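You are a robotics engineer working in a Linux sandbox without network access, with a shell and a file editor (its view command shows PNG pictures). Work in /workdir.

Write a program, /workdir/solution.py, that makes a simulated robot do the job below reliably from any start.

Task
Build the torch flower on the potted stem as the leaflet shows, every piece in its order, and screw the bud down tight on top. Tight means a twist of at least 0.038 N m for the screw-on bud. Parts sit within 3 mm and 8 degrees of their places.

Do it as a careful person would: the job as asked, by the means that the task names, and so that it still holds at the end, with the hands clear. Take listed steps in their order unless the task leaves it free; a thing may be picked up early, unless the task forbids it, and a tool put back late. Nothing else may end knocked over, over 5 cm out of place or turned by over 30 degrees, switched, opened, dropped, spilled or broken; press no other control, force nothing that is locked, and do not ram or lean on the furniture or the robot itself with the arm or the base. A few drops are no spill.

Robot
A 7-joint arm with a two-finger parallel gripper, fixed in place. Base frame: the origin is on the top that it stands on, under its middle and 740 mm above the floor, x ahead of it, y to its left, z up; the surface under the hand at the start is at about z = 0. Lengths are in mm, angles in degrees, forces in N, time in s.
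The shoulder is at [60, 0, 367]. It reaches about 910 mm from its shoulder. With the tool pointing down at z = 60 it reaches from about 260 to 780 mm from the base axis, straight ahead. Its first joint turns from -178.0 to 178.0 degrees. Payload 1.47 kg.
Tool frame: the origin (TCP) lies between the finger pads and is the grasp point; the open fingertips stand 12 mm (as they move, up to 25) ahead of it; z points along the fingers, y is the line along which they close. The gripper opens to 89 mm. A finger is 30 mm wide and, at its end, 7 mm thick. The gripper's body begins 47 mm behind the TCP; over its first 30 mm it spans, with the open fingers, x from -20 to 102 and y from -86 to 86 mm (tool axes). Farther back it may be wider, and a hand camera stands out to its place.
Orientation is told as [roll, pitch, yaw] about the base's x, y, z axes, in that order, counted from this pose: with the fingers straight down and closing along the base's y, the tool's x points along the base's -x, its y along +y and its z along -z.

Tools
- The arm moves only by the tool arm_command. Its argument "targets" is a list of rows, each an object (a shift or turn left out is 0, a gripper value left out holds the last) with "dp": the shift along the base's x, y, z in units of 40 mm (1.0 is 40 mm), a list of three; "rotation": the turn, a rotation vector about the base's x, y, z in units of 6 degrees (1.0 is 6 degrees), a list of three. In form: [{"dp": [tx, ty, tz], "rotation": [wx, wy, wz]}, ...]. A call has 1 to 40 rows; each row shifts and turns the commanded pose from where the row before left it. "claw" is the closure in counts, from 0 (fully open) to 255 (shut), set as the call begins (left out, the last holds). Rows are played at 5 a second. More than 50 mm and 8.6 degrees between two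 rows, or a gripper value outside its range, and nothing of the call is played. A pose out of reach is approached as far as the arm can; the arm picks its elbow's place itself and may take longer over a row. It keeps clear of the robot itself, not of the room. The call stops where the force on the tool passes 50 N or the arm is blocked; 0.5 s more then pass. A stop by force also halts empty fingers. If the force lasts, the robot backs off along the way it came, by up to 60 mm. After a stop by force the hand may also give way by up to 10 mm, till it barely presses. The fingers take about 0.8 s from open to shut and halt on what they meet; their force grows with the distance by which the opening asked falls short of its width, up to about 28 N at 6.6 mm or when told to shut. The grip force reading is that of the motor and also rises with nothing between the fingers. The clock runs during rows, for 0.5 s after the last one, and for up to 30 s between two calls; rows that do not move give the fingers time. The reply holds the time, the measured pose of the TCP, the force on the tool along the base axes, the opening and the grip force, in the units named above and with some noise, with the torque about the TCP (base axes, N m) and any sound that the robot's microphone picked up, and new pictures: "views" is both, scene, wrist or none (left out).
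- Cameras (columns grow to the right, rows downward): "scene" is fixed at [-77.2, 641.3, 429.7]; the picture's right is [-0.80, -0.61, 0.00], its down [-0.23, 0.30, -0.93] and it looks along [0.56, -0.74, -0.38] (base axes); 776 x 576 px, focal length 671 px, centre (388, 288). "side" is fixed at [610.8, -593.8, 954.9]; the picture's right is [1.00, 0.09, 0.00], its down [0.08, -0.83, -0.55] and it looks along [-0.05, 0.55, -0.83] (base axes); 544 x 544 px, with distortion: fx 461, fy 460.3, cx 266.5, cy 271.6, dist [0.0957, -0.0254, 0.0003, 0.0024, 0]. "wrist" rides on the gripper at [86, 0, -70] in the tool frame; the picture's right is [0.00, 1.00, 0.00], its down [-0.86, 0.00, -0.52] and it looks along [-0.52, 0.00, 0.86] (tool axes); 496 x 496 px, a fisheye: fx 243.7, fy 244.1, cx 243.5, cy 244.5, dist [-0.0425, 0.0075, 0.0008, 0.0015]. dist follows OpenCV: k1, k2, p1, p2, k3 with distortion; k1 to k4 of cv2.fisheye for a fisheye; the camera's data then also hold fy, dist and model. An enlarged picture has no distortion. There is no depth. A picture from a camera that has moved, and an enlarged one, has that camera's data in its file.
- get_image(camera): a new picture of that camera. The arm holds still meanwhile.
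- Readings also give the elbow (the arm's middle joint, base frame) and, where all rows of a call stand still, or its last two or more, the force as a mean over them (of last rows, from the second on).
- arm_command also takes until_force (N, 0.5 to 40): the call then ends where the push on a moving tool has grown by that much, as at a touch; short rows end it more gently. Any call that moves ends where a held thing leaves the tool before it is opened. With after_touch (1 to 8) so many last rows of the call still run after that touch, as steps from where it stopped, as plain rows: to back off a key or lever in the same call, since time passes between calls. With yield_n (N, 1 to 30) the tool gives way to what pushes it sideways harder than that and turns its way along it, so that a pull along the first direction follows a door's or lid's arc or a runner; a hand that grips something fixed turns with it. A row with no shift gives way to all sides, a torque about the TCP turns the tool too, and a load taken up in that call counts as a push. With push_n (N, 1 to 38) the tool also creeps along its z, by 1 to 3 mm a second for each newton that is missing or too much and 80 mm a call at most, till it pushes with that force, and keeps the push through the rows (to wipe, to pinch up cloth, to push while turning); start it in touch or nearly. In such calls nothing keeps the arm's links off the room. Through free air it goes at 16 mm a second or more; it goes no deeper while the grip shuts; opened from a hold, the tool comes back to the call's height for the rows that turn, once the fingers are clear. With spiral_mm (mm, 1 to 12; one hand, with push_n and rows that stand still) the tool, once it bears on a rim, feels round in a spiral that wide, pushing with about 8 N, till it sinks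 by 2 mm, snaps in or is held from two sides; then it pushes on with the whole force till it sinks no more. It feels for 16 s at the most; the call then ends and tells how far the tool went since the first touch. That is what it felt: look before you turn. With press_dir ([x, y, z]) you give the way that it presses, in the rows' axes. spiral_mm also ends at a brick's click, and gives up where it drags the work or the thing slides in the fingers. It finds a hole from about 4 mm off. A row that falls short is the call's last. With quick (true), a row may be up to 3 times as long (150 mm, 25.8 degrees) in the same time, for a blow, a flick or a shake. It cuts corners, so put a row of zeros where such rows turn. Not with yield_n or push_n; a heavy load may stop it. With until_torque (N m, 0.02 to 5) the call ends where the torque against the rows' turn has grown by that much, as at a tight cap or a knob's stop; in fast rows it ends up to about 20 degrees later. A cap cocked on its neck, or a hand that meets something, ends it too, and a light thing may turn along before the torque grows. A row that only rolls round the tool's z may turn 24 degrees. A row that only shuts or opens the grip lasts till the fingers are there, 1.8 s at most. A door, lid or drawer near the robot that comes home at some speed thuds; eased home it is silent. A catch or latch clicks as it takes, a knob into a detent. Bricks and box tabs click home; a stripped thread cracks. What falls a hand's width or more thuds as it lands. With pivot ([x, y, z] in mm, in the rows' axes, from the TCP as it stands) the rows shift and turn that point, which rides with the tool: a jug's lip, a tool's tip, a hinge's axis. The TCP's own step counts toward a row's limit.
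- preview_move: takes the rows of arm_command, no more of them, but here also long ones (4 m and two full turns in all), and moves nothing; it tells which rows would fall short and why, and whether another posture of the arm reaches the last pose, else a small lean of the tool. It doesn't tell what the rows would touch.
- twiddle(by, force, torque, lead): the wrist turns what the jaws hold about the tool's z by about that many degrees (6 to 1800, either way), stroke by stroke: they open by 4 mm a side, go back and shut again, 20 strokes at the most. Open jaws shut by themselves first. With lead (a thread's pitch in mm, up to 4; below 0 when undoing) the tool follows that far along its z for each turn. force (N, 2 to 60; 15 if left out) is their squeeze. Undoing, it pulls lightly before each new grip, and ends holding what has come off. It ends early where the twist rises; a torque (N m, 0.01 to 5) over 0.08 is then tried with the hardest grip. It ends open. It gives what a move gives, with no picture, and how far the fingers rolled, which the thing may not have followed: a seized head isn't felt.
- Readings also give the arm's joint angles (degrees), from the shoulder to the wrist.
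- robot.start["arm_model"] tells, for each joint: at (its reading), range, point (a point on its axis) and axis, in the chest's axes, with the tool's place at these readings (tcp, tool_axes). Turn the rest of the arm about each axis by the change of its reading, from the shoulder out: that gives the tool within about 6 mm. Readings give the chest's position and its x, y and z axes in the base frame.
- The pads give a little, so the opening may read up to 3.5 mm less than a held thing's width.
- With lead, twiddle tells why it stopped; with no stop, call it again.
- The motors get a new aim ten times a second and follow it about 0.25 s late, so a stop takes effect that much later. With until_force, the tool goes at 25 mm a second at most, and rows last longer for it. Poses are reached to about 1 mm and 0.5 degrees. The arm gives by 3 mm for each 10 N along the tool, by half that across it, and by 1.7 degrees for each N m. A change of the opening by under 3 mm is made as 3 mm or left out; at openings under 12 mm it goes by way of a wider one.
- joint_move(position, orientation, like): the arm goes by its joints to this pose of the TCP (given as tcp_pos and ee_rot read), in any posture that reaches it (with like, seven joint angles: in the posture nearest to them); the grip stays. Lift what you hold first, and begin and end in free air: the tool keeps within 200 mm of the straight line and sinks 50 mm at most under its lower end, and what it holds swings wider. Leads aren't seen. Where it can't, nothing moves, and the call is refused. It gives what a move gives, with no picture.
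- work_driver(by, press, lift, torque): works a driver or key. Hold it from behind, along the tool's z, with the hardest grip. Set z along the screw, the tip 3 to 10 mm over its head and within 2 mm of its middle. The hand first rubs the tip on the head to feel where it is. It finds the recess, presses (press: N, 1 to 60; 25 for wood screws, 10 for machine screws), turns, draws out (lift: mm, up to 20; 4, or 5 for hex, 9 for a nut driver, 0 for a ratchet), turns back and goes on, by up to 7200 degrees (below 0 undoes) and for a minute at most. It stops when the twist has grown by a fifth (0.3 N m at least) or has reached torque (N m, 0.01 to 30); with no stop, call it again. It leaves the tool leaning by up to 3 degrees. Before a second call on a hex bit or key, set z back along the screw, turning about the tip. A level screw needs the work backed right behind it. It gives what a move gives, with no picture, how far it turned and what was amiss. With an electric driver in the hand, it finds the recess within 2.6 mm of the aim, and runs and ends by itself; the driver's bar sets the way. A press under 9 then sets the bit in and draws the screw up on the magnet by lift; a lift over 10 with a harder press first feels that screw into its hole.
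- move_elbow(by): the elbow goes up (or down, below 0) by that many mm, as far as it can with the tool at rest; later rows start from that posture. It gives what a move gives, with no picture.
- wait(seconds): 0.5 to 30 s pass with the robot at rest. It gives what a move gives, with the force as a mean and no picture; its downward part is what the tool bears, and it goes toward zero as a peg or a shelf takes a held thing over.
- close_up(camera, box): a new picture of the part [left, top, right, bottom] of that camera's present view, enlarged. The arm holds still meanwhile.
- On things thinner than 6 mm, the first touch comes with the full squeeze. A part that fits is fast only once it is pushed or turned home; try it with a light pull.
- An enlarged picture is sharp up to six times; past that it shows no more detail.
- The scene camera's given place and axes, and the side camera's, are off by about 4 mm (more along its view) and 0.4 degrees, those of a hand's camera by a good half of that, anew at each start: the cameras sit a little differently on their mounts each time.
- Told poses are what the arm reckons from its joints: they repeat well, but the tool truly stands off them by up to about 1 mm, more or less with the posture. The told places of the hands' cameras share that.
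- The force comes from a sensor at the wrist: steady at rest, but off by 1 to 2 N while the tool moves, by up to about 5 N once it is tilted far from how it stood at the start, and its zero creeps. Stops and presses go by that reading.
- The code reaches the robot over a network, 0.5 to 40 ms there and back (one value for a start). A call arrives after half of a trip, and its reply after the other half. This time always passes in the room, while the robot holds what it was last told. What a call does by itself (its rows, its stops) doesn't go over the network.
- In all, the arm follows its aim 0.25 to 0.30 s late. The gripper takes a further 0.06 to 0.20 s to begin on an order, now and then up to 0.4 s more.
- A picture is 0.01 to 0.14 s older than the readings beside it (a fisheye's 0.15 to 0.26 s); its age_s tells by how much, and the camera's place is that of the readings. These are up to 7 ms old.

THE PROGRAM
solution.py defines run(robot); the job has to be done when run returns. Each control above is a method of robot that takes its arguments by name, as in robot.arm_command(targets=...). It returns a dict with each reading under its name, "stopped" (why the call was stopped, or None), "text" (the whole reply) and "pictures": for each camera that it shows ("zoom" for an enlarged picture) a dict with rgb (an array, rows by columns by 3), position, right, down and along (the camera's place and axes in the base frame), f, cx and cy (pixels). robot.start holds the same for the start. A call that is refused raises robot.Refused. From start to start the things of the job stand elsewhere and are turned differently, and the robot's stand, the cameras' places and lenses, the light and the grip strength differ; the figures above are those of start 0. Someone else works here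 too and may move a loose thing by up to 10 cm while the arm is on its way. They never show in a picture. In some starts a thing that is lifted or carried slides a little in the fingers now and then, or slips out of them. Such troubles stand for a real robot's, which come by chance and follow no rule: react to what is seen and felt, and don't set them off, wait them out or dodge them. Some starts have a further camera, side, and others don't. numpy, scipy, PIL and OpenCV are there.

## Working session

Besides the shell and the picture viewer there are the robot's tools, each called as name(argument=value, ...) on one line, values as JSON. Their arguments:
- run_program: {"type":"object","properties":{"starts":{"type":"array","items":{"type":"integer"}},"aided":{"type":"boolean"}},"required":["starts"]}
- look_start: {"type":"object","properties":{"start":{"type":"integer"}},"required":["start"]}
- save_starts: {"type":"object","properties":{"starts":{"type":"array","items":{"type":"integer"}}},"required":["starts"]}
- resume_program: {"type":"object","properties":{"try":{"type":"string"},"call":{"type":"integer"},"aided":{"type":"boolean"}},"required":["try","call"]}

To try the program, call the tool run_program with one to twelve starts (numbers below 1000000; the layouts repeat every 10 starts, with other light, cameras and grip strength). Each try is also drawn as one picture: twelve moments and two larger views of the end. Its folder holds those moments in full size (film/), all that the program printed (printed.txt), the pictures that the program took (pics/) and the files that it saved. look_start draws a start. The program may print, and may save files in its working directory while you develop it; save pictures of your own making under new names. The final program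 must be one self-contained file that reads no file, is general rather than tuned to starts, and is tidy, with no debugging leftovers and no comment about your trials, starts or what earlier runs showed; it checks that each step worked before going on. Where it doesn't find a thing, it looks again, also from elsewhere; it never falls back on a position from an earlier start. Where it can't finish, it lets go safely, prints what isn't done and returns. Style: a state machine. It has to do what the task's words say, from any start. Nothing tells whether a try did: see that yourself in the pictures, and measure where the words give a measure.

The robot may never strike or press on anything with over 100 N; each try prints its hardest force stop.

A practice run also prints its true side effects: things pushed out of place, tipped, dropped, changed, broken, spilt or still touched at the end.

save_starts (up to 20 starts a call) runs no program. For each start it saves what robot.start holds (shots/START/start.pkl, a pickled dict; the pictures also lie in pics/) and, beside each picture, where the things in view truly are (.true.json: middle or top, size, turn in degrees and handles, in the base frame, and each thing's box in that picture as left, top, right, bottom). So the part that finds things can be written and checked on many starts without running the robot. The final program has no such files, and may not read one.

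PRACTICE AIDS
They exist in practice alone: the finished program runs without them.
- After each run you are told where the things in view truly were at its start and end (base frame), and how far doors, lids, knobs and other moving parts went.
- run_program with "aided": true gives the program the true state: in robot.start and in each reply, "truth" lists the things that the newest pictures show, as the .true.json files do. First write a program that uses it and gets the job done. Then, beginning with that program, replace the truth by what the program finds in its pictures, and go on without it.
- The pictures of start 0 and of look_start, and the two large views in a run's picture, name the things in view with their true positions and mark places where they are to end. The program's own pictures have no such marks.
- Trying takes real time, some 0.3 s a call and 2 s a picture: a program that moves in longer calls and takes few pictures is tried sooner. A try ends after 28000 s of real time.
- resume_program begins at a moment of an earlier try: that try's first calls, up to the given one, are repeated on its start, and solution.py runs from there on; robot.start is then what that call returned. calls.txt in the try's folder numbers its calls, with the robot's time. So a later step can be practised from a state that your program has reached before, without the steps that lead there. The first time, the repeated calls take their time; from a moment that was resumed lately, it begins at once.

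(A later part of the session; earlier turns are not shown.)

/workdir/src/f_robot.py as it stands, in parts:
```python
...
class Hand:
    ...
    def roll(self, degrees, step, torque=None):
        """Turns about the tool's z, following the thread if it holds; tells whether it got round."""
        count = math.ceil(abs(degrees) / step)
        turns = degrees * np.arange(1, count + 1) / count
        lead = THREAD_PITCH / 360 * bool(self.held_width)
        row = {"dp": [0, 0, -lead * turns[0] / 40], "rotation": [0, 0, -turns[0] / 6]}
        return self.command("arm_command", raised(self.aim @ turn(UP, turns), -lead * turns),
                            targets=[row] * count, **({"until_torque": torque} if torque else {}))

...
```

```bash
cd /workdir && sed -n 1,545p src/d_vision.py
```

```text
# ---------------------------------------------------------------------------------------------
# Seeing.  Parts are found by colour, then their meshes are drawn onto the pictures' edges.
# ---------------------------------------------------------------------------------------------

WOOD = np.array([0.18, -0.35])
PART_COLOURS = ("green", "yellow", "pink", "beige")


def above(value, level, softness):
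    return np.clip((value - level) / softness + 0.5, 0, 1)


def colour_map(a, b, colour):
    """How well the log chroma a (red to green) and b (blue to green) suit a colour family."""
    off_wood = b + 1.95 * a
    if colour == "green":
        return above(-a, -0.02, 0.15) * above(-off_wood, 0.5, 0.3) * above(-b, 0.1, 0.2)
    if colour == "yellow":
        return above(a, 0.02, 0.1) * above(-off_wood, 0.42, 0.3)
    if colour == "pink":
        return above(off_wood, 0.65, 0.3) * above(b, -0.25, 0.2)
    if colour == "beige":
        return (above(off_wood, 0.05, 0.06) * above(-off_wood, -0.5, 0.2) * above(a, 0.085, 0.04)
                * above(a + b, -0.115, 0.08) * above(-a, -0.33, 0.08))
    if colour == "clay":
        return above(a, 0.45, 0.2) * above(-b, 0.25, 0.2) * above(off_wood, 0.3, 0.2)
    if colour == "pot":
        soil = above(-abs(a + 0.02), -0.11, 0.06) * above(-abs(b + 0.06), -0.15, 0.08)
        return np.maximum(colour_map(a, b, "clay"), soil)
    if colour == "stem":
        return np.maximum(colour_map(a, b, "green"), above(b, -0.2, 0.15) * above(-a, -0.2, 0.1))
    if colour == "blue":
        return above(b - a, 0.15, 0.1) * above(b, 0, 0.1)
    return above(a, 0.07, 0.04) * above(-b, 0.21, 0.06) * above(-abs(off_wood), -0.35, 0.1)


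def sample(image, pixels):
    pixels = pixels.astype(np.float32)
    return cv2.remap(image, pixels[..., 0], pixels[..., 1], cv2.INTER_LINEAR)


def disc(radius):
    return cv2.getStructuringElement(cv2.MORPH_ELLIPSE, (2 * int(radius) + 1,) * 2)


class Lens:
    """What is learnt about the hand camera: its true seat and its colour cast."""

    def __init__(self):
        self.seat, self.cast, self.calibrated = np.eye(4), np.zeros(2), False

    def learn_cast(self, views):
        wood = np.concatenate([view.chroma()[view.colour("wood") * view.unhidden() > 0.5]
                               for view in views])
        if len(wood):
            self.cast = self.cast + np.median(wood, 0) - WOOD


class View:
    """A picture of the hand camera, with the tool's pose and opening when it was taken."""

    def __init__(self, picture, tool, opening, lens):
        self.rgb, self.tool, self.opening, self.lens = picture["rgb"], tool, opening, lens
        self.size = np.array(self.rgb.shape[1::-1])
        self.focal = np.array([picture["f"], picture.get("fy", picture["f"])])
        self.centre = np.array([picture["cx"], picture["cy"]]) - 0.5
        fisheye = picture.get("model") == "fisheye"
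        self.fisheye = np.r_[picture["dist"][::-1], 1] if fisheye else None
        self.smooth = cv2.GaussianBlur(self.rgb.astype(np.float32), (0, 0), 0.8)
        self.maps = {}

    @property
    def pose(self):
        return self.tool @ CAMERA @ self.lens.seat

    @property
    def eye(self):
        return self.pose[:3, 3]

    def project(self, points):
        where = self.pose
        p = (points - where[:3, 3]) @ where[:3, :3]
        if self.fisheye is None:
            return p[..., :2] / np.maximum(p[..., 2:], 1) * self.focal + self.centre
        off_axis = norm(p[..., :2]) + 1e-9
        angle = np.arctan2(off_axis, p[..., 2])
        scale = angle * np.polyval(self.fisheye, angle ** 2) / off_axis
        return p[..., :2] * scale[..., None] * self.focal + self.centre

    def rays(self, pixels):
        p = (pixels - self.centre) / self.focal
        depth = np.ones(p.shape[:-1])
        if self.fisheye is not None:
            angle = off_axis = norm(p) + 1e-9
            for _ in range(6):
                angle = off_axis / np.polyval(self.fisheye, angle ** 2)
            depth = off_axis / np.tan(angle)
        return unit(np.concatenate([p, depth[..., None]], -1)) @ self.pose[:3, :3].T

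    def on_level(self, pixels, z):
        rays = self.rays(pixels)
        return self.eye + rays * (z - self.eye[2]) / np.minimum(rays[..., 2:], -0.05)

    def pixel_size(self, point):
        across = unit(np.cross(point - self.eye, self.pose[:3, 0]))
        return 1 / (norm(self.project(point + across) - self.project(point)) + 1e-9)

    def chroma(self):
        log = np.log(self.smooth + 4)
        return log[..., ::2] - log[..., 1:2] - self.lens.cast.astype(np.float32)

    def colour(self, colour):
        if self.maps.get(colour, (None,))[0] is not self.lens.cast:
            chroma = self.chroma()
            lit = above(self.smooth.max(-1), 30 if colour == "beige" else 7, 6)
            self.maps[colour] = self.lens.cast, colour_map(*np.moveaxis(chroma, -1, 0), colour) * lit
        return self.maps[colour][1]

    def behind_hand(self, points):
        return behind_hand(carry(inverse(self.tool), points), self.opening,
                           (CAMERA @ self.lens.seat)[:3, 3])

    def unhidden(self):
        """The pixels that show the room and not the hand."""
        if "room" not in self.maps:
            rays = self.rays(lattice(*(np.arange(2, n, 4) for n in self.size)))
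            shown = ~self.behind_hand(self.eye + 300 * rays) & (rays @ self.pose[:3, 2] > 0.5)
            shown = cv2.erode(shown.reshape(self.size[0] // 4, -1).T.astype(np.uint8), disc(1))
            self.maps["room"] = cv2.resize(shown, tuple(self.size)).astype(np.float32)
        return self.maps["room"]

    def shows(self, point):
        return sample(self.unhidden(), self.project(point)[None, None])[0, 0] > 0.5

    def silhouette(self, mesh, where):
        """The mesh's pixels, the places of its vertices and which of its quads face one way."""
        pixels = self.project(carry(where, mesh.vertices))
        corners = pixels[mesh.quads]
        one, other = corners[:, 2] - corners[:, 0], corners[:, 3] - corners[:, 1]
        facing = one[:, 0] * other[:, 1] > one[:, 1] * other[:, 0]
        mask = np.zeros(self.size[::-1], np.uint8)
        near = (corners.max(1) > 0).all(1) & (corners.min(1) < self.size).all(1)
        for quad in np.round(np.clip(corners[facing & near], -2000, 2000) * 16).astype(np.int32):
            cv2.fillConvexPoly(mask, quad, 1, cv2.LINE_8, 4)
        return mask, pixels, facing

    def covered_by(self, things):
        mask = np.zeros(self.size[::-1], np.uint8)
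        for thing in things:
            key = (thing.kind.name, thing.pose.tobytes())
            if key not in self.maps:
                self.maps[key] = np.flatnonzero(self.silhouette(thing.kind.mesh, thing.pose)[0])
            mask.flat[self.maps[key]] = 1
        return cv2.dilate(mask, disc(3))


def behind_hand(points, opening, eye=CAMERA[:3, 3]):
    """Which points, given in the tool's frame, the hand hides from its camera."""
    way = points - eye + 1e-9
    hidden = np.zeros(points.shape[:-1], bool)
    for low, high in np.concatenate([finger_boxes(opening), BODY_BOXES[:2]]):
        a, b = (low - 0.7 - eye) / way, (high + 0.7 - eye) / way
        enter, leave = np.minimum(a, b).max(-1), np.maximum(a, b).min(-1)
        hidden |= (enter < leave) & (enter > 0) & (enter < 1)
    return hidden


def outline(view, mesh, where, blocked):
    """Visible points of a mesh's outline, with their pixels and outward normals."""
    mask, pixels, facing = view.silhouette(mesh, where)
    turning = np.flatnonzero(facing[mesh.neighbours[:, 0]] != facing[mesh.neighbours[:, 1]])
    runs = np.diff(pixels[mesh.edges[turning]], axis=1)[:, 0]
    lengths = np.minimum(norm(runs), 2000) + 1e-9
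    ends = np.cumsum(lengths)
    marks = np.arange(1, lengths.sum(), np.clip(math.sqrt(mask.sum()) / 25, 2, 6))
    i = np.searchsorted(ends, marks)
    back = ((ends[i] - marks) / lengths[i])[:, None]
    first, second = mesh.vertices[mesh.edges[turning[i]].T]
    points = carry(where, first * back + second * (1 - back))
    at, normals = view.project(points), unit(runs[i][:, ::-1] * [1, -1])
    inward = pixels[mesh.quads[mesh.neighbours[turning[i]]]].mean((1, 2)) - at
    normals *= -np.sign(np.sum(normals * inward, -1, keepdims=True))
    x, y = np.clip(np.round(at + 2.2 * normals), 0, view.size - 1).astype(int).T
    seen = ((at > 4) & (at < view.size - 5)).all(1) & (mask[y, x] == 0) & (blocked[y, x] == 0)
    seen &= ~view.behind_hand(points)
    return points[seen], at[seen], normals[seen]


def edge_planes(view, kind, where, reach, blocked):
    """Looks for the picture's edge within reach (mm) of each point of the outline.

    Returns rows of: the point, the direction in which its edge was sought, how far away it
    lies (mm), how plain it is (0 to 1) and the size of a pixel there.
    """
    points, at, normals = outline(view, kind.mesh, where, blocked)
    if len(points) < 5:
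        return np.zeros((0, 9))
    pull = np.stack([np.sum((view.project(points + 0.1 * e) - at) * normals, -1) * 10
                     for e in np.eye(3)], -1)
    pixel = 1 / (norm(pull) + 1e-9)
    span = max(2, math.ceil(reach / np.median(pixel))) + 3
    steps = np.arange(-span, span + 1.0)
    lines = at[:, None] + normals[:, None] * steps[:, None]
    side = normals[:, None, ::-1] * [1.2, -1.2]
    profile = sum(sample(view.smooth, lines + k * side) for k in (-1, 0, 1)) / 3
    slope = norm(profile[:, 2:] - profile[:, :-2])
    before, here, after = slope[:, :-2], slope[:, 1:-1], slope[:, 2:]
    colour = sample(view.colour(kind.colour), lines)
    inside, outside = colour[:, :-4], colour[:, 4:]
    plain = (here >= before) & (here > after)
    plain = plain * here / (here + 8) * (0.04 + 0.3 * inside + 0.66 * np.maximum(inside - outside, 0))
    best = np.arange(len(at)), (plain * np.exp(-(steps[2:-2] / (span - 2)) ** 2)).argmax(1)
    bulge = np.minimum(before[best] - 2 * here[best] + after[best], -1e-6)
    offset = steps[2:-2][best[1]] + np.clip((before[best] - after[best]) / (2 * bulge), -0.5, 0.5)
    return np.c_[points, unit(pull), offset * pixel, plain[best], pixel]


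def robust_step(columns, rows, reach, known, spread):
    """The change of the unknowns that best closes the gaps, heeding what is known of them."""
    gaps, noise = rows[:, 6], np.hypot(0.25, 0.7 * rows[:, 8])
    step = np.zeros(len(known))
    for _ in range(4):
        miss = (gaps - columns @ step) / np.maximum(0.35 * reach, noise)
        weight = rows[:, 7] / (3 * noise ** 2 * (1 + miss ** 2))
        step = np.linalg.solve(columns.T @ (columns * weight[:, None]) + np.diag(spread ** -2.0),
                               columns.T @ (weight * gaps) - known / spread ** 2)
    return step


class Fit(Thing):
    """A part's pose, drawn onto the edges of pictures from a guess.

    spread: how far the guess may be off, as turns (degrees) and shifts (mm) along the frame's axes.
    match:  the share of the visible outline that lies on an edge of the part's colour.
    Each of several pictures may be off by a little shift of its own, as the arm's readings are.
    """

    def __init__(self, kind, guess, views, reach, spread=(15, 15, 15, 10, 10, 10), others=(),
                 frame=np.eye(4)):
        super().__init__(kind, guess)
        start, axes, self.match = self.middle, frame[:3, :3], 0.0
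        slack = [0.2 + norm(start - view.eye) / 1000 if views[1:] else 0.01 for view in views]
        spread = np.r_[np.radians(spread[:3]), spread[3:], np.repeat(slack, 3)]
        blocked, shifts = [view.covered_by(others) for view in views], np.zeros((len(views), 3))
        for reach in np.geomspace(reach, 0.6, 4 + int(reach)):
            found = [edge_planes(view, kind, shifted(self.pose, shift), reach, mask)
                     for view, shift, mask in zip(views, shifts, blocked)]
            if sum(map(len, found)) < 12:
                self.match = 0.0
                return
            rows, middle = np.concatenate(found), self.middle
            columns = np.c_[np.cross(rows[:, :3] - middle, rows[:, 3:6]) @ axes, rows[:, 3:6] @ axes,
                            block_diag(*(edges[:, 3:6] for edges in found))]
            known = np.r_[rotation_vector(self.pose[:3, :3] @ guess[:3, :3].T) @ axes,
                          (middle - start) @ axes, shifts.ravel()]
            step = robust_step(columns, rows, reach, known, spread)
            self.pose = (pose(middle + axes @ step[3:6], rotation(axes @ step[:3]))
                         @ shifted(self.pose, -middle))
            shifts += step[6:].reshape(-1, 3)
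            close = np.abs(rows[:, 6] - columns @ step) < 0.4 + 0.7 * rows[:, 8]
            self.match = np.mean(close * np.minimum(rows[:, 7] / 0.15, 1))


def calibrate(lens, pot, sightings):
    """Finds the camera's true seat, and the pot, from pictures of the stem and the pot."""
    total = np.zeros(8)
    spread = np.r_[[math.radians(0.3)] * 3, [2.5] * 3, 10, 10]
    for reach in (7, 5, 4, 3, 2, 1, 0.6, 0.5):
        rows, columns = [], []
        for kind, view in sightings:
            found = edge_planes(view, kind, pot, reach, view.covered_by(()))
            ways, axes = found[:, 3:6], view.pose[:3, :3]
            rows.append(found)
            columns.append(np.c_[-np.cross(found[:, :3] - view.eye, ways) @ axes,
                                 -ways @ axes, ways[:, :2]])
        rows, columns = np.concatenate(rows), np.concatenate(columns)
        step = robust_step(columns, rows, reach, total, spread)
        total += step
        lens.seat, pot = pose(total[3:6], rotation(total[:3])), shifted(pot, (*step[6:], 0))
    lens.calibrated = True
    return pot


def blobs(view, colour, others=()):
    """Patches of a colour on the wood: (middle, radius, area, log chroma of their pixels)."""
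    room = view.unhidden() * (1 - view.covered_by(others))
    colour_share = view.colour(colour) * room
    if colour == "beige":
        colour_share = cv2.blur(colour_share, (7, 7))
    mask = (colour_share > 0.5).astype(np.uint8)
    count, labels, stats, _ = cv2.connectedComponentsWithStats(cv2.dilate(mask, disc(2)))
    chroma, found = view.chroma(), []
    for label in range(1, count):
        x, y, width, height, area = stats[label]
        if area < 30:
            continue
        window = np.s_[max(y - 8, 0):y + height + 8, max(x - 8, 0):x + width + 8]
        own = (labels[window] == label).astype(np.uint8)
        ring = (cv2.dilate(own, disc(6)) - cv2.dilate(own, disc(2))) * room[window]
        if np.sum(ring * view.colour("wood")[window]) <= 0.4 * ring.sum():
            continue
        rows, columns = np.nonzero(own & mask[window])
        points = view.on_level(np.c_[columns + window[1].start, rows + window[0].start], 22)
        middle = (points.min(0) + points.max(0)) / 2
        area = len(points) * view.pixel_size(middle) ** 2
        radius = norm(points - middle).max()
        faint = area < 300 or np.sum(ring * colour_share[window]) > 0.17 * ring.sum()
        if 40 < area < 30000 and not (colour == "beige" and faint):
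            found.append((middle, radius, area, chroma[window][rows, columns]))
    return found


def worth_enlarging(view, known, around):
    """Balls (middle, radius) that hold the patches which may be parts or the pot."""
    sizes = {"green": (0, 200), "yellow": (0, 70), "pink": (0, 250), "beige": (11, 45), "pot": (35, 90)}
    patches = [middle for colour, (least, most) in sizes.items()
               for middle, radius, _, _ in blobs(view, colour, known if colour != "pot" else ())
               if least < radius < most and norm((middle - view.eye)[:2]) < 520
               and (around is None or norm((middle - around)[:2]) < 220)]
    patches, tiles = np.reshape(patches, (-1, 3)), []
    while len(patches) and len(tiles) < 9:
        together = norm(patches[:, None] - patches) < 100
        group = together[(together.sum(1) - norm(patches - view.eye) / 1000).argmax()]
        middle = (patches[group].min(0) + patches[group].max(0)) / 2
        tiles.append((middle, norm(patches[group] - middle).max() + 70))
        patches = patches[~group]
    return tiles


def orientations(kind):
    """Turns that cover every way in which a part may lie."""
    count = np.arange(300)
    lean, towards = np.degrees(np.arccos(1 - count / 149.6)), count * 137.508
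    keep = lean < (95 if kind.two_way else 181)
    tips = turn(np.c_[np.cos(np.radians(towards)), np.sin(np.radians(towards)), 0 * lean], lean)
    yaws = np.arange(0, 360 / kind.folds - 1, 12 if kind.folds < 3 else 15) if kind.folds else [0]
    return (tips[keep, None] @ turn(UP, yaws)).reshape(-1, 4, 4) @ pose(-kind.middle)


def guesses(kind, views, middle, radius, others):
    """The poses around a place whose silhouettes best cover the part's colour in all views."""
    side, cell = 32, kind.cell
    across = np.arange(-radius, radius, max(cell, 2.0))
    places = lattice(middle[0] + across, middle[1] + across, np.arange(5, 48, max(cell, 2.0)))
    half = int((1.42 * radius + 30) / cell) + side // 2 + 2
    frames, votes = [], 0
    for view in views:
        away = unit(middle - view.eye)
        frame = pose(view.eye, squared_up([view.pose[:3, 0] - away * (away @ view.pose[:3, 0]),
                                           np.cross(away, view.pose[:3, 0]), away]))
        depth = norm(middle - view.eye)
        steps = (np.arange(4 * half) + 0.5 - 2 * half) * cell / 2
        pixels = view.project(carry(frame, lattice(steps, steps, [depth]))).reshape(4 * half, -1, 2)
        valid = view.unhidden() * (1 - view.covered_by(others))
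        evidence = cv2.resize(sample((2 * view.colour(kind.colour) - 1) * valid, pixels),
                              (2 * half, 2 * half), interpolation=cv2.INTER_AREA)
        local = carry(inverse(frame), places)
        spots = np.round(local[:, :2] / local[:, 2:] * depth / cell).astype(int) + half
        spots = np.clip(spots, side // 2, 2 * half - side // 2 - 1)
        votes = votes + cv2.dilate(evidence, disc(2))[spots[:, 0], spots[:, 1]]
        frames.append((frame, depth, evidence, spots))
    likely = np.flatnonzero(votes > max(0.75 * np.max(votes), 0.9))
    if not len(likely):
        return []
    turns = orientations(kind)
    likely = likely[::1 + len(likely) * len(turns) // 12_000_000]
    points = kind.points[::1 + len(kind.points) // 900]
    scores = 0
    for frame, depth, evidence, spots in frames:
        local = carry(inverse(frame) @ pose(middle) @ turns, points).astype(np.float32)
        cells = np.clip(local[..., :2] / local[..., 2:] * (depth / cell) + side / 2, 0, side - 1)
        shapes = np.zeros((len(turns), side, side), np.float32)
        shapes[(np.arange(len(turns))[:, None], *cells.astype(int).transpose(2, 0, 1))] = 1
        shapes = shapes.reshape(-1, side)
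        grown = cv2.dilate(shapes, np.ones((3, 3)))
        shapes = (shapes + cv2.erode(grown, np.ones((3, 3)))) / 2
        corners, which = np.unique(spots[likely] - side // 2, axis=0, return_inverse=True)
        windows = np.lib.stride_tricks.sliding_window_view(evidence, (side, side))
        windows = windows[corners[:, 0], corners[:, 1]].reshape(len(corners), -1)
        score = shapes.reshape(len(turns), -1) @ (windows + 0.25 * np.abs(windows)).T
        score -= 0.6 * (grown - shapes).reshape(len(turns), -1) @ np.maximum(windows, 0).T
        scores = scores + score[:, which.ravel()]
    lowest = carry(turns, points)[..., 2].min(1)[:, None] + places[likely, 2]
    scores[(lowest < -5 - cell) | (lowest > BOARD_TOP + 10 + cell)] = -np.inf
    poses = pose(places[likely[scores.argmax(1)]]) @ turns
    scores, chosen = scores.max(1), []
    for i in np.argsort(-scores)[:300]:
        if len(chosen) < 5 and scores[i] > max(0, 0.7 * scores.max()):
            if all(misfit(kind, poses[i], other)[1] > 22 for other in chosen):
                chosen.append(poses[i])
    return chosen


def spins(kind):
    """The turns about the bore that leave a part looking the same."""
    count = kind.folds or 36
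    return turn(UP, np.arange(count) * 360 / count)


def flips(kind):
    over = pose(kind.middle) @ turn(EY, 180) @ pose(-kind.middle)
    return np.array([np.eye(4), over][:1 + kind.two_way])


def misfit(kind, p, q):
    """How far (mm, degrees) two poses of a part are from looking the same."""
    moves = inverse(p) @ q @ (spins(kind)[:, None] @ flips(kind)).reshape(-1, 4, 4)
    angles = angle_between(moves, np.eye(4)) if kind.folds else tilt(moves)
    return norm(carry(moves[0], kind.middle[None])[0] - kind.middle), angles.min()


def stands_out(thing, views, others):
    """Tells whether the colour of a part ends at its outline, as it would not on a cloth."""
    beyond = total = 0
    for view in views:
        mask = view.silhouette(thing.kind.mesh, thing.pose)[0]
        ring = cv2.dilate(mask, disc(3 + 3 / view.pixel_size(thing.middle))) - cv2.dilate(mask, disc(1))
        ring = ring * view.unhidden() * (1 - view.covered_by(others))
        beyond, total = beyond + np.sum(ring * view.colour(thing.kind.colour)), total + ring.sum()
    return beyond < 0.35 * total


def find_part(kind, views, others, around=None):
    """The best fit of a part among the coloured patches that other things don't explain."""
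    patches = [(norm(patch[0] - view.eye), view, *patch) for view in views
               for patch in blobs(view, kind.colour, others)]
    tried, best = [], None
    for _, view, middle, radius, area, chroma in sorted(patches, key=lambda patch: patch[0]):
        own_area = area * np.mean(norm(chroma - kind.tint) < 0.25 + 0.15 * norm(kind.tint))
        if own_area < 0.1 * kind.extent ** 2 or not 0.4 * kind.extent < radius < 220:
            continue
        if around is not None and norm(middle[:2] - around[:2]) > 160 + radius:
            continue
        if any(norm(middle - place) < 0.5 * size + 12 for place, size in tried):
            continue
        showing = sorted((v for v in views if v.shows(middle)), key=lambda v: v.pixel_size(middle))
        spaced = []
        for candidate in [view] + showing:
            if all(norm(candidate.eye - taken.eye) > 25 for taken in spaced):
                spaced.append(candidate)
        if len(spaced) < 2:
            continue
        tried.append((middle, radius))
        roam = max(radius - 0.6 * kind.extent, 0) + 22
        for guess in guesses(kind, spaced[:3], middle, roam, others):
            fit = Fit(kind, guess, spaced[:4], 1.5 + 0.8 * kind.cell, others=others)
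            resting = -5 < fit.points[:, 2].min() < BOARD_TOP + 14
            if (resting and fit.match > (best.match if best else 0.55)
                    and stands_out(fit, spaced[:4], others)):
                best = fit
            if best and best.match > 0.9:
                return best
    return best


class Ground:
    """Pictures laid out on level planes, for the things that are found from above."""

    CELL, START, COUNT = 4.0, -1000.0, 520

    def __init__(self, views):
        self.views = views
        self.steps = self.START + self.CELL * np.arange(self.COUNT)

    def layers(self, z, picture_of):
        """For each view, one of its maps laid on the level z, and how well it sees each cell."""
        points = lattice(self.steps, self.steps, [z]).reshape(self.COUNT, self.COUNT, 3)
        for view in self.views:
            pixels = view.project(points)
            seen = sample(view.unhidden(), pixels) * (view.eye[2] / norm(points - view.eye)) ** 3
            yield sample(picture_of(view), pixels), seen.astype(np.float32)

    def mean(self, z, picture_of):
        total = weight = 0
        for layer, seen in self.layers(z, picture_of):
            total, weight = total + layer * seen, weight + seen
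        return total / (weight + 0.02)

    def place(self, scores):
        return self.steps[list(np.unravel_index(scores.argmax(), scores.shape))]

    def pots(self):
        """The likeliest places of the pot: a disc of its colours with wood around it."""
        radii = np.hypot(*np.mgrid[-18:19, -18:19]) * self.CELL
        inside, outside = (radii < POT_RADIUS) & (radii > 20), (radii > 56) & (radii < 72)
        kernel = inside / inside.sum() - 2 * outside / outside.sum()
        scores = cv2.filter2D(self.mean(SOIL, lambda view: view.colour("pot")), -1, kernel)
        for _ in range(4):
            best = np.unravel_index(scores.argmax(), scores.shape)
            yield pose((*self.place(scores), 0))
            cv2.circle(scores, best[::-1], 12, -1, -1)

    def boards(self):
        """The boards, as (pose, half sizes): rectangles of wood that is lighter than around it."""
        def shade(view):
            wood = cv2.erode(view.colour("wood"), disc(1))
            return np.dstack([np.log(view.smooth[..., 1] + 4), wood])

        slopes, weight = 0, 0.05
        for layer, seen in self.layers(BOARD_TOP, shade):
            seen = cv2.erode(seen * layer[..., 1], disc(1))
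            slope = np.dstack(np.gradient(layer[..., 0]))
            slope *= (0.15 / np.maximum(norm(slope), 0.15) * seen)[..., None]
            slopes, weight = slopes + slope, weight + seen
        slopes = (slopes / weight[..., None]).astype(np.float32)
        found = []
        for _ in BOARD_SIZES:
            options = [self.rectangle(slopes, yaw) for yaw in np.arange(0, 90, 3.0)]
            yaw = max(options, key=lambda option: option[0])[3]
            options = [self.rectangle(slopes, yaw + more) for more in np.arange(-2, 2.1, 0.5)]
            score, where, halves, _ = max(options, key=lambda option: option[0])
            if score > 0.02:
                found.append((where, halves))
                local = carry(inverse(where), lattice(self.steps, self.steps, [0]))[:, :2]
                slopes[(np.abs(local) < halves + 10).all(1).reshape(slopes.shape[:2])] = 0
        return found

    def rectangle(self, slopes, yaw):
        frame, size = turn(UP, yaw), (self.COUNT, self.COUNT)
        cells = (carry(frame, lattice(self.steps, self.steps, [0]))[:, 1::-1] - self.START) / self.CELL
        turned = sample(slopes, cells.reshape(size + (2,))) @ frame[:2, :2].astype(np.float32)
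        options = []
        for sides in (*BOARD_SIZES, *(sides[::-1] for sides in BOARD_SIZES)):
            nx, ny = (round(side / self.CELL) for side in sides)
            along_y, along_x = cv2.blur(turned[..., 0], (ny, 1)), cv2.blur(turned[..., 1], (1, nx))
            edges = [np.roll(along_y, nx // 2, 0), -np.roll(along_y, nx // 2 - nx, 0),
                     np.roll(along_x, ny // 2, 1), -np.roll(along_x, ny // 2 - ny, 1)]
            scores = (sum(np.sqrt(np.maximum(edge, 0)) for edge in edges) / 4) ** 2
            middle = self.place(scores) + np.array([nx % 2, ny % 2]) * self.CELL / 2
            options.append((scores.max(), frame @ pose((*middle, 0)), np.array(sides) / 2, yaw))
        return max(options, key=lambda option: option[0])

    def furniture(self):
        """Heights of what is neither wood nor a part: cloths are low, the rest counts as wall."""
        def seen_as(*colours):
            best = 0
            for layer, seen in self.layers(0, lambda view: sum(map(view.colour, colours))):
                best = np.maximum(best, cv2.blur(layer, (3, 3)) * (seen > 0.08))
            return (best > 0.6).astype(np.uint8)

        taken = cv2.morphologyEx(1 - seen_as("wood"), cv2.MORPH_OPEN, disc(9))
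        cloth = cv2.morphologyEx(seen_as("yellow", "blue"), cv2.MORPH_OPEN, disc(5))
        return np.where(cv2.dilate(cloth, disc(4)), 85.0 * cv2.dilate(taken, disc(4)), 1000.0 * taken)
```

```bash
cd /workdir && ls runs && grep -l twidd runs/*/log.txt runs/*/calls.txt; for r in 017 018 019 020 021 022; do echo == $r; grep -h -A3 twidd runs/$r*/log.txt | cut -c1-330 | head -12; done
```

```text
002_start2
003_start2
004_start9
005_start9
006_start9
007_start1
008_start2
008_start6
009_start20
009_start21
009_start22
009_start23
009_start24
009_start25
009_start26
009_start27
009_start28
009_start29
010_start33
010_start37
011_start33
012_start33
013_start23
014_start23
015_start23
015_start37
016_start43
016_start45
017_start43
018_start43
019_start43
020_start43
021_start43
022_start43
runs/006_start9/calls.txt
== 017
== 018
== 019
== 020
== 021
== 022
```

```bash
cd /workdir && python dev/lg.py 022 . ZZZ c | sed -e 's/until_torque/ut/' | cut -c1-150 | sed -n '50,130p'
```

```text
   c673 964s arm_c {33,ut: 0.035} [275.1,-383.0,276.4] F [0.9,-0.2,-0.7] T 0.02 w 24.0
   c674 965s arm_c {1,claw: 152} [275.2,-383.0,276.4] F [1.8,-0.4,-0.9] T 0.02 w 35.5
   c675 968s arm_c {12} [275.0,-382.9,276.8] F [1.1,0.0,-0.9] T 0.03 w 35.5
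   c676 969s arm_c {1,uf3} [274.8,-383.0,276.8] F [1.1,0.3,-1.0] T 0.03 w 35.5
   c677 970s wait {seconds: 0.5} [274.9,-383.0,276.8] F [1.1,0.1,-0.9] T 0.03 w 35.5
   c678 971s arm_c {1,claw: 255} [274.7,-382.9,276.8] F [0.4,0.3,-0.9] T 0.03 w 24.0
   c679 978s arm_c {33,ut: 0.035} [275.4,-382.7,276.1] F [1.7,0.3,-0.8] T 0.02 w 24.0
   c680 979s arm_c {1,claw: 152} [275.4,-382.8,276.1] F [1.3,-0.5,-0.8] T 0.03 w 35.5
   c681 982s arm_c {12} [275.1,-383.0,276.6] F [1.0,-0.1,-0.9] T 0.02 w 35.5
   c682 983s arm_c {1,uf3} [275.1,-383.0,276.7] F [0.9,0.0,-0.8] T 0.02 w 35.5
   c683 984s wait {seconds: 0.5} [275.1,-383.0,276.7] F [1.0,0.0,-0.8] T 0.03 w 35.5
   c684 985s arm_c {1,claw: 255} [275.3,-383.2,276.7] F [1.5,-0.4,-0.8] T 0.03 w 23.5
   c685 989s arm_c {33,ut: 0.035} [276.0,-382.1,276.6] F [0.7,0.5,-0.8] T 0.01 w 23.5 ! row 18: the torque grew by the amount asked
   c686 990s arm_c {1} [276.4,-382.3,276.6] F [0.3,1.2,3.1] T 0.03 w 23.5
   c687 991s arm_c {1} [276.8,-382.5,276.6] F [0.8,1.0,3.2] T 0.07 w 23.5
   c688 992s arm_c {1} [276.8,-382.4,276.6] F [1.2,0.9,2.9] T 0.06 w 23.5
   c689 992s arm_c {1} [277.1,-382.4,276.6] F [2.2,0.8,2.1] T 0.06 w 23.5
   c690 993s arm_c {1} [278.0,-382.4,276.5] F [2.3,0.9,2.6] T 0.08 w 23.5
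   c691 994s arm_c {1} [277.7,-382.3,276.5] F [2.6,0.6,2.2] T 0.06 w 23.5
   c692 995s arm_c {1} [278.2,-382.5,276.5] F [3.3,-0.1,2.0] T 0.07 w 23.5
   c693 995s arm_c {1} [277.8,-382.6,276.5] F [3.2,-0.3,2.3] T 0.04 w 23.5
   c694 996s arm_c {1} [277.7,-382.8,276.5] F [2.7,-0.9,2.7] T 0.02 w 23.5
   c695 997s arm_c {1} [277.5,-382.7,276.5] F [2.1,-1.3,2.5] T 0.02 w 23.5
   c696 998s arm_c {1} [276.7,-383.0,276.5] F [1.8,-1.2,2.4] T 0.04 w 23.5
   c697 998s arm_c {1} [276.2,-383.4,276.5] F [0.7,-1.8,2.9] T 0.04 w 23.5
   c698 999s arm_c {1} [276.0,-382.9,276.4] F [0.9,-1.4,3.2] T 0.04 w 23.5
   c699 1000s arm_c {1} [275.9,-382.4,276.7] F [0.9,-1.5,-0.1] T 0.01 w 23.5
   c700 1002s arm_c {12,ut: 0.035} [276.4,-381.3,276.6] F [1.1,0.3,-0.6] T 0.02 w 23.5 ! row 4: the torque grew by the amount asked
   c701 1003s arm_c {1} [276.9,-381.5,276.6] F [0.9,0.9,2.6] T -0.01 w 23.5
   c702 1004s arm_c {1} [277.3,-382.0,276.3] F [1.7,0.8,3.2] T 0.05 w 23.5
   c703 1004s arm_c {1} [277.4,-382.3,276.3] F [1.8,0.5,2.4] T 0.04 w 23.5
   c704 1005s arm_c {1} [277.9,-382.3,276.7] F [2.8,0.1,2.0] T 0.04 w 23.5
   c705 1006s arm_c {1} [277.5,-382.8,276.5] F [2.9,-0.6,1.8] T 0.08 w 23.5
   c706 1007s arm_c {1} [277.2,-382.5,276.6] F [3.3,-1.3,2.1] T 0.09 w 23.5
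   c707 1008s arm_c {1} [277.4,-382.6,276.5] F [2.9,-1.2,2.1] T 0.08 w 23.5
   c708 1008s arm_c {1} [277.7,-382.8,276.5] F [2.4,-1.5,2.0] T 0.07 w 23.5
   c709 1009s arm_c {1} [277.1,-383.2,276.5] F [2.5,-1.8,2.2] T 0.05 w 23.5
   c710 1010s arm_c {1} [276.9,-383.7,276.5] F [2.1,-2.6,2.0] T 0.06 w 23.5
   c711 1011s arm_c {1} [276.5,-383.2,276.5] F [2.1,-2.9,2.2] T 0.03 w 23.5
   c712 1011s arm_c {1} [276.3,-383.3,276.3] F [1.9,-2.2,2.5] T 0.02 w 23.5
   c713 1012s arm_c {1} [276.4,-383.2,276.3] F [1.2,-2.3,2.3] T 0.03 w 23.5
   c714 1013s arm_c {1} [276.4,-383.0,276.4] F [1.7,-2.3,-0.6] T 0.0 w 23.5
   c715 1014s arm_c {4,ut: 0.035} [276.5,-381.1,276.8] F [1.5,1.1,0.0] T 0.04 w 23.5
   c716 1016s arm_c {1,claw: 152} [276.3,-382.2,276.7] F [1.5,-0.4,-0.7] T 0.02 w 36.5
   c717 1018s arm_c {12} [276.0,-382.3,276.3] F [1.2,-0.3,-0.6] T 0.03 w 36.5
   c718 1019s arm_c {1,uf3} [276.1,-382.3,276.4] F [1.2,-0.2,-0.7] T 0.03 w 36.5
   c719 1020s wait {seconds: 0.5} [276.1,-382.3,276.4] F [1.3,-0.2,-0.9] T 0.03 w 36.5
   c720 1021s arm_c {1,claw: 255} [275.4,-382.4,277.7] F [0.1,0.3,1.8] T 0.03 w 24.5
   c721 1023s arm_c {33,ut: 0.035} [276.2,-382.2,277.8] F [1.7,0.1,0.2] T 0.02 w 24.5 ! row 3: the torque grew by the amount asked
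   c722 1024s arm_c {1} [276.5,-382.1,277.8] F [1.6,0.5,3.7] T 0.02 w 24.5
   c723 1024s arm_c {1} [277.1,-382.2,277.6] F [1.9,0.6,3.3] T 0.04 w 24.5
   c724 1025s arm_c {1} [276.7,-382.6,277.7] F [2.4,0.3,2.9] T 0.03 w 24.5
   c725 1026s arm_c {1} [276.4,-382.9,277.6] F [2.1,0.0,2.4] T 0.03 w 24.5
   c726 1027s arm_c {1} [276.8,-382.6,277.5] F [2.8,-1.5,1.6] T 0.05 w 24.5
   c727 1028s arm_c {1} [276.7,-382.9,277.5] F [2.4,-1.1,2.3] T 0.04 w 24.5
   c728 1028s arm_c {1} [276.7,-383.3,277.4] F [2.5,-1.6,2.6] T 0.03 w 24.5
   c729 1029s arm_c {1} [276.5,-383.7,277.4] F [1.8,-1.8,2.3] T 0.05 w 24.5
   c730 1030s arm_c {1} [276.6,-383.7,277.3] F [1.9,-1.8,2.5] T 0.03 w 24.5
   c731 1030s arm_c {1} [275.8,-383.9,277.5] F [1.1,-2.2,2.7] T 0.04 w 24.5
   c732 1031s arm_c {1} [275.7,-383.7,277.5] F [0.3,-1.6,3.3] T 0.05 w 24.5
   c733 1032s arm_c {1} [274.9,-382.7,277.6] F [0.0,-1.1,3.5] T 0.02 w 24.5
   c734 1033s arm_c {1} [275.1,-382.5,277.6] F [-0.2,-0.2,3.7] T 0.04 w 24.5
   c735 1034s arm_c {1} [275.4,-382.2,277.2] F [0.1,-0.6,0.0] T 0.01 w 24.5
   c736 1040s arm_c {27,ut: 0.035} [275.2,-382.0,277.2] F [0.7,-0.8,-0.4] T 0.01 w 24.0 ! row 18: the torque grew by the amount asked
   c737 1041s arm_c {1} [275.2,-382.7,277.1] F [-0.1,-0.4,3.1] T 0.02 w 24.0
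   c738 1042s arm_c {1} [275.4,-382.3,277.1] F [0.0,-0.4,3.0] T 0.04 w 24.0
   c739 1043s arm_c {1} [275.5,-382.9,277.4] F [-0.3,0.3,3.0] T 0.03 w 24.0
   c740 1043s arm_c {1} [275.7,-382.1,277.4] F [-0.1,-0.1,3.3] T 0.02 w 24.0
   c741 1044s arm_c {1} [275.4,-382.3,277.3] F [0.3,0.6,3.1] T 0.02 w 24.0
   c742 1045s arm_c {1} [275.4,-382.2,277.3] F [0.4,0.9,3.1] T 0.04 w 24.0
   c743 1046s arm_c {1} [275.9,-382.1,277.3] F [0.5,0.9,3.1] T 0.02 w 24.0
   c744 1046s arm_c {1} [276.0,-381.8,277.3] F [1.2,1.1,2.7] T 0.03 w 24.0
   c745 1047s arm_c {1} [276.4,-382.0,276.9] F [1.9,0.6,2.4] T 0.08 w 24.0
   c746 1048s arm_c {1} [276.8,-381.9,276.9] F [2.0,0.7,2.6] T 0.05 w 24.0
   c747 1049s arm_c {1} [276.6,-381.7,276.8] F [2.5,-0.4,2.0] T 0.06 w 24.0
   c748 1050s arm_c {1} [276.4,-381.8,276.8] F [2.9,-0.1,2.1] T 0.05 w 23.5
   c749 1050s arm_c {1} [276.9,-382.5,276.7] F [2.8,-0.6,2.2] T 0.07 w 23.5
   c750 1051s arm_c {1} [275.3,-382.3,277.3] F [2.9,-0.5,-0.3] T 0.03 w 23.5
   c751 1053s arm_c {6,ut: 0.035} [275.3,-381.5,277.2] F [0.6,1.1,0.1] T 0.03 w 23.5
   c752 1054s arm_c {1,claw: 152} [275.1,-381.6,277.2] F [1.4,-0.2,-0.5] T 0.01 w 35.5
   c753 1057s arm_c {12} [275.1,-381.1,277.2] F [0.6,0.4,-0.5] T 0.02 w 35.5
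```

```bash
cd /workdir && grep -n -i -B2 -A2 twidd runs/006_start9/calls.txt | cut -c1-250 | head -30; ls runs/006_start9; grep -i -A14 'twid\|rolled' runs/006_start9/printed.txt | cut -c1-250 | head -50; python dev/lg.py 020 . ZZZ | tail -32 | cut -c1-200
```

```text
28-28 39.6 s arm_command
29-29 39.7 s close_up
30:30 88.3 s twiddle
31-31 88.3 s close_up
32:32 137.7 s twiddle
33-33 137.7 s close_up
34:34 187.0 s twiddle
35-35 187.1 s close_up
calls.txt
film
film.png
log.pkl
pics
printed.txt
solution.py
fingers rolled: 720.0
strokes: 6
    weighted stem pot [341.0, -369.0, 118.0] 123.0 0
    screw-on bud [341.0, -369.0, 258.0] 146.0 0
time: 137.7
tcp_pos: [340.1, -368.6, 268.9]
ee_rot: [-0.1, 1.9, 129.2]
force: [-0.1, 0.2, 0.1]
mean force: [-0.09, 0.19, 0.13]
torque: [-0.01, -0.02, 0.0]
grip_width: 34.8
grasp_force: 0.0
joint angles: [-29.4, 1.5, -23.6, 125.9, 1.0, 50.9, -2.8]
elbow: [98.1, -46.2, 658.9]
chest position: [0.0, 0.1, 367.0]
--
fingers rolled: 720.0
strokes: 6
    weighted stem pot [342.0, -369.0, 118.0] 122.0 0
    screw-on bud [342.0, -369.0, 256.0] 146.0 0
time: 187.0
tcp_pos: [339.2, -366.6, 269.1]
ee_rot: [0.3, 2.7, 129.3]
force: [-0.2, 0.0, 0.2]
mean force: [-0.08, -0.07, 0.38]
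torque: [0.01, -0.05, -0.01]
grip_width: 35.2
grasp_force: 0.0
joint angles: [-27.2, 0.5, -25.5, 127.1, 0.1, 49.8, -1.9]
elbow: [94.2, -43.0, 659.9]
chest position: [0.0, 0.1, 367.0]
--
fingers rolled: 720.0
strokes: 6
    weighted stem pot [344.0, -371.0, 118.0] 110.0 0
    screw-on bud [344.0, -371.0, 254.0] 144.0 0
after [0.02,0.02,0.02] [0.9,-0.7,-1.0] [275.6,-383.3,275.7] bud 254.0 164.0 pot -162.0 rel 326.0 cup 308.0
after [0.04,0.11,0.08] [0.0,-0.5,-0.1] [275.4,-382.8,276.6] bud 254.0 -132.0 pot -35.0 rel 263.0 cup 315.0
after [0.02,0.01,0.0] [0.6,-0.3,-0.7] [275.2,-382.9,277.5] bud 254.0 -58.0 pot 40.0 rel 262.0 cup 321.0
after [0.07,0.01,-0.02] [2.6,-0.2,2.1] [275.9,-383.0,279.1] bud 254.0 6.0 pot 103.0 rel 263.0 cup 325.0
after [-0.01,0.01,0.01] [0.1,-0.8,-0.6] [275.8,-383.3,279.2] bud 254.0 76.0 pot 174.0 rel 262.0 cup 325.0
after [0.02,0.03,0.03] [1.2,0.7,-0.9] [275.5,-382.8,280.0] bud 254.0 136.0 pot -127.0 rel 263.0 cup 326.0 |RECOVER |RELEASE |INSPECT
  fit#1 screw-on bud 0.95 moved [0.2,0.1,-6.3] 2.8deg err[0.8,-1.5,0.1] tilt 0.4/0
zero [0.03,0.03,0.04] [1.3,-0.3,-0.7] [275.4,-383.3,276.6] bud 254.0 136.0 pot -127.0 rel 263.0 cup 326.0
after [0.04,0.03,0.02] [0.6,-0.6,-0.1] [275.3,-383.1,275.7] bud 254.0 -163.0 pot -65.0 rel 262.0 cup 326.0
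after [-0.04,-0.01,0.0] [1.8,-0.5,-0.8] [275.6,-383.1,276.3] bud 254.0 -98.0 pot -1.0 rel 263.0 cup 327.0
after [0.01,0.02,0.03] [1.9,0.1,-0.7] [275.5,-382.9,277.2] bud 254.0 -38.0 pot 59.0 rel 263.0 cup 326.0
after [0.04,0.04,0.04] [1.9,-0.1,-0.5] [275.5,-382.7,277.8] bud 254.0 21.0 pot 119.0 rel 262.0 cup 325.0
after [-0.03,-0.03,-0.04] [0.1,-1.2,-0.8] [275.1,-383.7,279.0] bud 254.0 88.0 pot -175.0 rel 263.0 cup 325.0
after [0.01,0.03,0.03] [1.8,-0.2,-0.5] [275.3,-382.6,279.6] bud 254.0 152.0 pot -111.0 rel 263.0 cup 326.0 |RECOVER |RELEASE |INSPECT
  fit#2 screw-on bud 0.93 moved [0.7,-0.5,-6.2] 0.8deg err[0.3,-1.0,0.2] tilt 0.3/0
zero [0.03,0.03,0.03] [1.7,0.1,-0.4] [275.5,-382.9,276.3] bud 254.0 152.0 pot -111.0 rel 263.0 cup 326.0
after [0.05,0.04,0.03] [0.7,0.0,-0.3] [275.8,-382.9,275.3] bud 254.0 -137.0 pot -39.0 rel 262.0 cup 327.0
after [0.03,0.03,0.04] [1.0,-0.2,-0.8] [275.6,-382.7,276.2] bud 254.0 -73.0 pot 25.0 rel 262.0 cup 327.0
after [0.03,0.03,0.03] [1.8,1.1,-0.4] [275.5,-382.7,277.2] bud 254.0 -8.0 pot 89.0 rel 263.0 cup 325.0
after [0.02,0.03,0.04] [1.4,1.0,-0.6] [275.5,-382.4,277.6] bud 254.0 51.0 pot 148.0 rel 263.0 cup 327.0
after [0.11,0.1,0.09] [1.2,0.0,2.5] [275.5,-382.4,278.8] bud 254.0 116.0 pot -147.0 rel 263.0 cup 325.0
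after [0.05,0.05,0.04] [1.3,0.4,2.9] [275.6,-382.9,280.5] bud 254.0 -179.0 pot -81.0 rel 262.0 cup 324.0
after [0.03,0.01,0.01] [1.1,0.5,-0.4] [275.5,-382.9,273.7] bud 254.0 -112.0 pot -14.0 rel 262.0 cup 324.0
pressed [-0.03,0.0,0.03] [0.9,0.8,2.3] [275.4,-383.2,275.3] bud 254.0 -112.0 pot -14.0 rel 262.0 cup 324.0
more [0.03,0.03,0.04] [1.8,-0.6,1.7] [274.9,-383.4,275.3] bud 254.0 -114.0 pot -17.0 rel 263.0 cup 325.0
more [0.03,0.03,0.03] [0.4,0.7,3.2] [274.5,-383.2,275.3] bud 254.0 -118.0 pot -21.0 rel 263.0 cup 325.0
more [0.14,0.09,0.09] [1.7,-0.1,3.0] [275.1,-383.1,275.1] bud 254.0 -121.0 pot -24.0 rel 263.0 cup 325.0
more [0.14,0.13,0.11] [1.9,-0.1,2.5] [275.0,-383.1,275.0] bud 254.0 -125.0 pot -27.0 rel 262.0 cup 325.0
more [0.17,0.14,0.12] [1.7,0.2,2.7] [275.2,-383.1,275.0] bud 254.0 -128.0 pot -30.0 rel 262.0 cup 324.0
open [0.04,0.03,0.04] [1.4,0.2,-0.6] [275.2,-383.0,273.5] bud 254.0 -128.0 pot -30.0 rel 262.0 cup 324.0
open [0.04,0.04,0.04] [1.3,0.2,-0.6] [275.2,-383.0,273.5] bud 254.0 -128.0 pot -30.0 rel 262.0 cup 324.0 |FINISH
STACK [(ribbon bow,0.0),(leaf pair,-0.2),(leaf pair,2.2),(calyx,-1.2),(large whorl,0.1),(medium whorl,0.1),(small whorl,-0.4),(wide petal cup,-0.3),(medium petal cup,-1.2),(narrow petal cup,
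```

```bash
cd /workdir && for r in 017 018 019; do echo == $r; grep -h push_n runs/$r*/log.txt | cut -c1-250 | head -14; done; ls runs/022_start43; cat runs/022_start43/printed.txt | head
```

```text
== 017
== 018
== 019
   c634 852s arm_c {'targets': 25, 'until_torque': 0.045, 'push_n': 5} [275.9, -383.6, 272.3] F [-0.9, 0.1, 4.4] T 0.04 w 23.5 [-54, -2, -7, 129, -1, 53, 150]
   c644 870s arm_c {'targets': 25, 'until_torque': 0.045, 'push_n': 5} [274.7, -383.3, 268.8] F [1.2, -0.4, -0.4] T 0.03 w 23.3 [-45, -2, -16, 129, 0, 53, 143] ! stopped in row 25: the torque grew by the amount asked; the commanded pose is now the me
   c654 889s arm_c {'targets': 25, 'until_torque': 0.045, 'push_n': 5} [275.2, -383.9, 272.0] F [0.4, 1.3, 6.0] T 0.03 w 23.5 [-41, -2, -20, 129, -1, 53, 150]
   c664 906s arm_c {'targets': 25, 'until_torque': 0.045, 'push_n': 5} [275.4, -383.9, 268.3] F [1.0, 0.7, 4.2] T 0.03 w 23.3 [-37, -1, -24, 129, 0, 53, 150]
   c674 926s arm_c {'targets': 25, 'until_torque': 0.045, 'push_n': 5} [274.8, -384.1, 269.8] F [1.0, 1.0, 4.9] T 0.04 w 23.5 [-36, -2, -25, 129, -1, 53, 150]
   c684 944s arm_c {'targets': 25, 'until_torque': 0.045, 'push_n': 5} [275.0, -383.9, 268.2] F [0.0, 1.1, 6.3] T 0.03 w 23.5 [-34, -1, -26, 129, -1, 53, 150]
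   c694 962s arm_c {'targets': 25, 'until_torque': 0.045, 'push_n': 5} [275.2, -384.4, 268.6] F [1.7, 0.3, 6.5] T 0.04 w 23.5 [-34, -2, -27, 129, -1, 53, 150]
   c704 975s arm_c {'targets': 25, 'until_torque': 0.045, 'push_n': 5} [275.8, -383.6, 269.6] F [1.4, -1.1, 0.2] T -0.02 w 23.5 [-30, -2, -30, 129, -1, 53, -94] ! stopped in row 7: the torque grew by the amount asked; the commanded pose is now the me
   c710 980s arm_c {'targets': 21, 'until_torque': 0.045, 'push_n': 5} [276.1, -383.5, 269.6] F [1.5, -0.6, 0.1] T 0.0 w 23.5 [-30, -2, -30, 129, -1, 53, -91] ! stopped in row 2: the torque grew by the amount asked; the commanded pose is now the meas
   c716 985s arm_c {'targets': 21, 'until_torque': 0.045, 'push_n': 5} [276.2, -383.8, 269.5] F [1.6, -0.4, -0.3] T -0.01 w 23.5 [-30, -2, -30, 129, -1, 53, -88] ! stopped in row 2: the torque grew by the amount asked; the commanded pose is now the m
   c722 990s arm_c {'targets': 20, 'until_torque': 0.045, 'push_n': 5} [276.2, -383.9, 269.5] F [1.4, -0.3, -0.2] T 0.02 w 23.5 [-30, -2, -30, 129, -1, 52, -85] ! stopped in row 2: the torque grew by the amount asked; the commanded pose is now the me
   c728 995s arm_c {'targets': 20, 'until_torque': 0.045, 'push_n': 5} [276.5, -384.3, 269.4] F [2.0, 0.7, 0.1] T 0.0 w 23.5 [-30, -2, -30, 129, -1, 52, -77] ! stopped in row 2: the torque grew by the amount asked; the commanded pose is now the measu
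   c734 1000s arm_c {'targets': 19, 'until_torque': 0.045, 'push_n': 5} [276.6, -385.0, 269.2] F [1.3, 0.5, 0.3] T 0.0 w 23.5 [-30, -2, -30, 129, -1, 52, -70] ! stopped in row 3: the torque grew by the amount asked; the commanded pose is now the meas
   c740 1005s arm_c {'targets': 19, 'until_torque': 0.045, 'push_n': 5} [276.6, -385.0, 269.1] F [1.3, -0.8, -0.5] T -0.01 w 24.0 [-30, -2, -30, 129, -1, 52, -69] ! stopped in row 2: the torque grew by the amount asked; the commanded pose is now the 
calls.txt
film
film.png
log.pkl
log.txt
pics
printed.txt
snaps.pkl
solution.py
13:screw inspect finish
```

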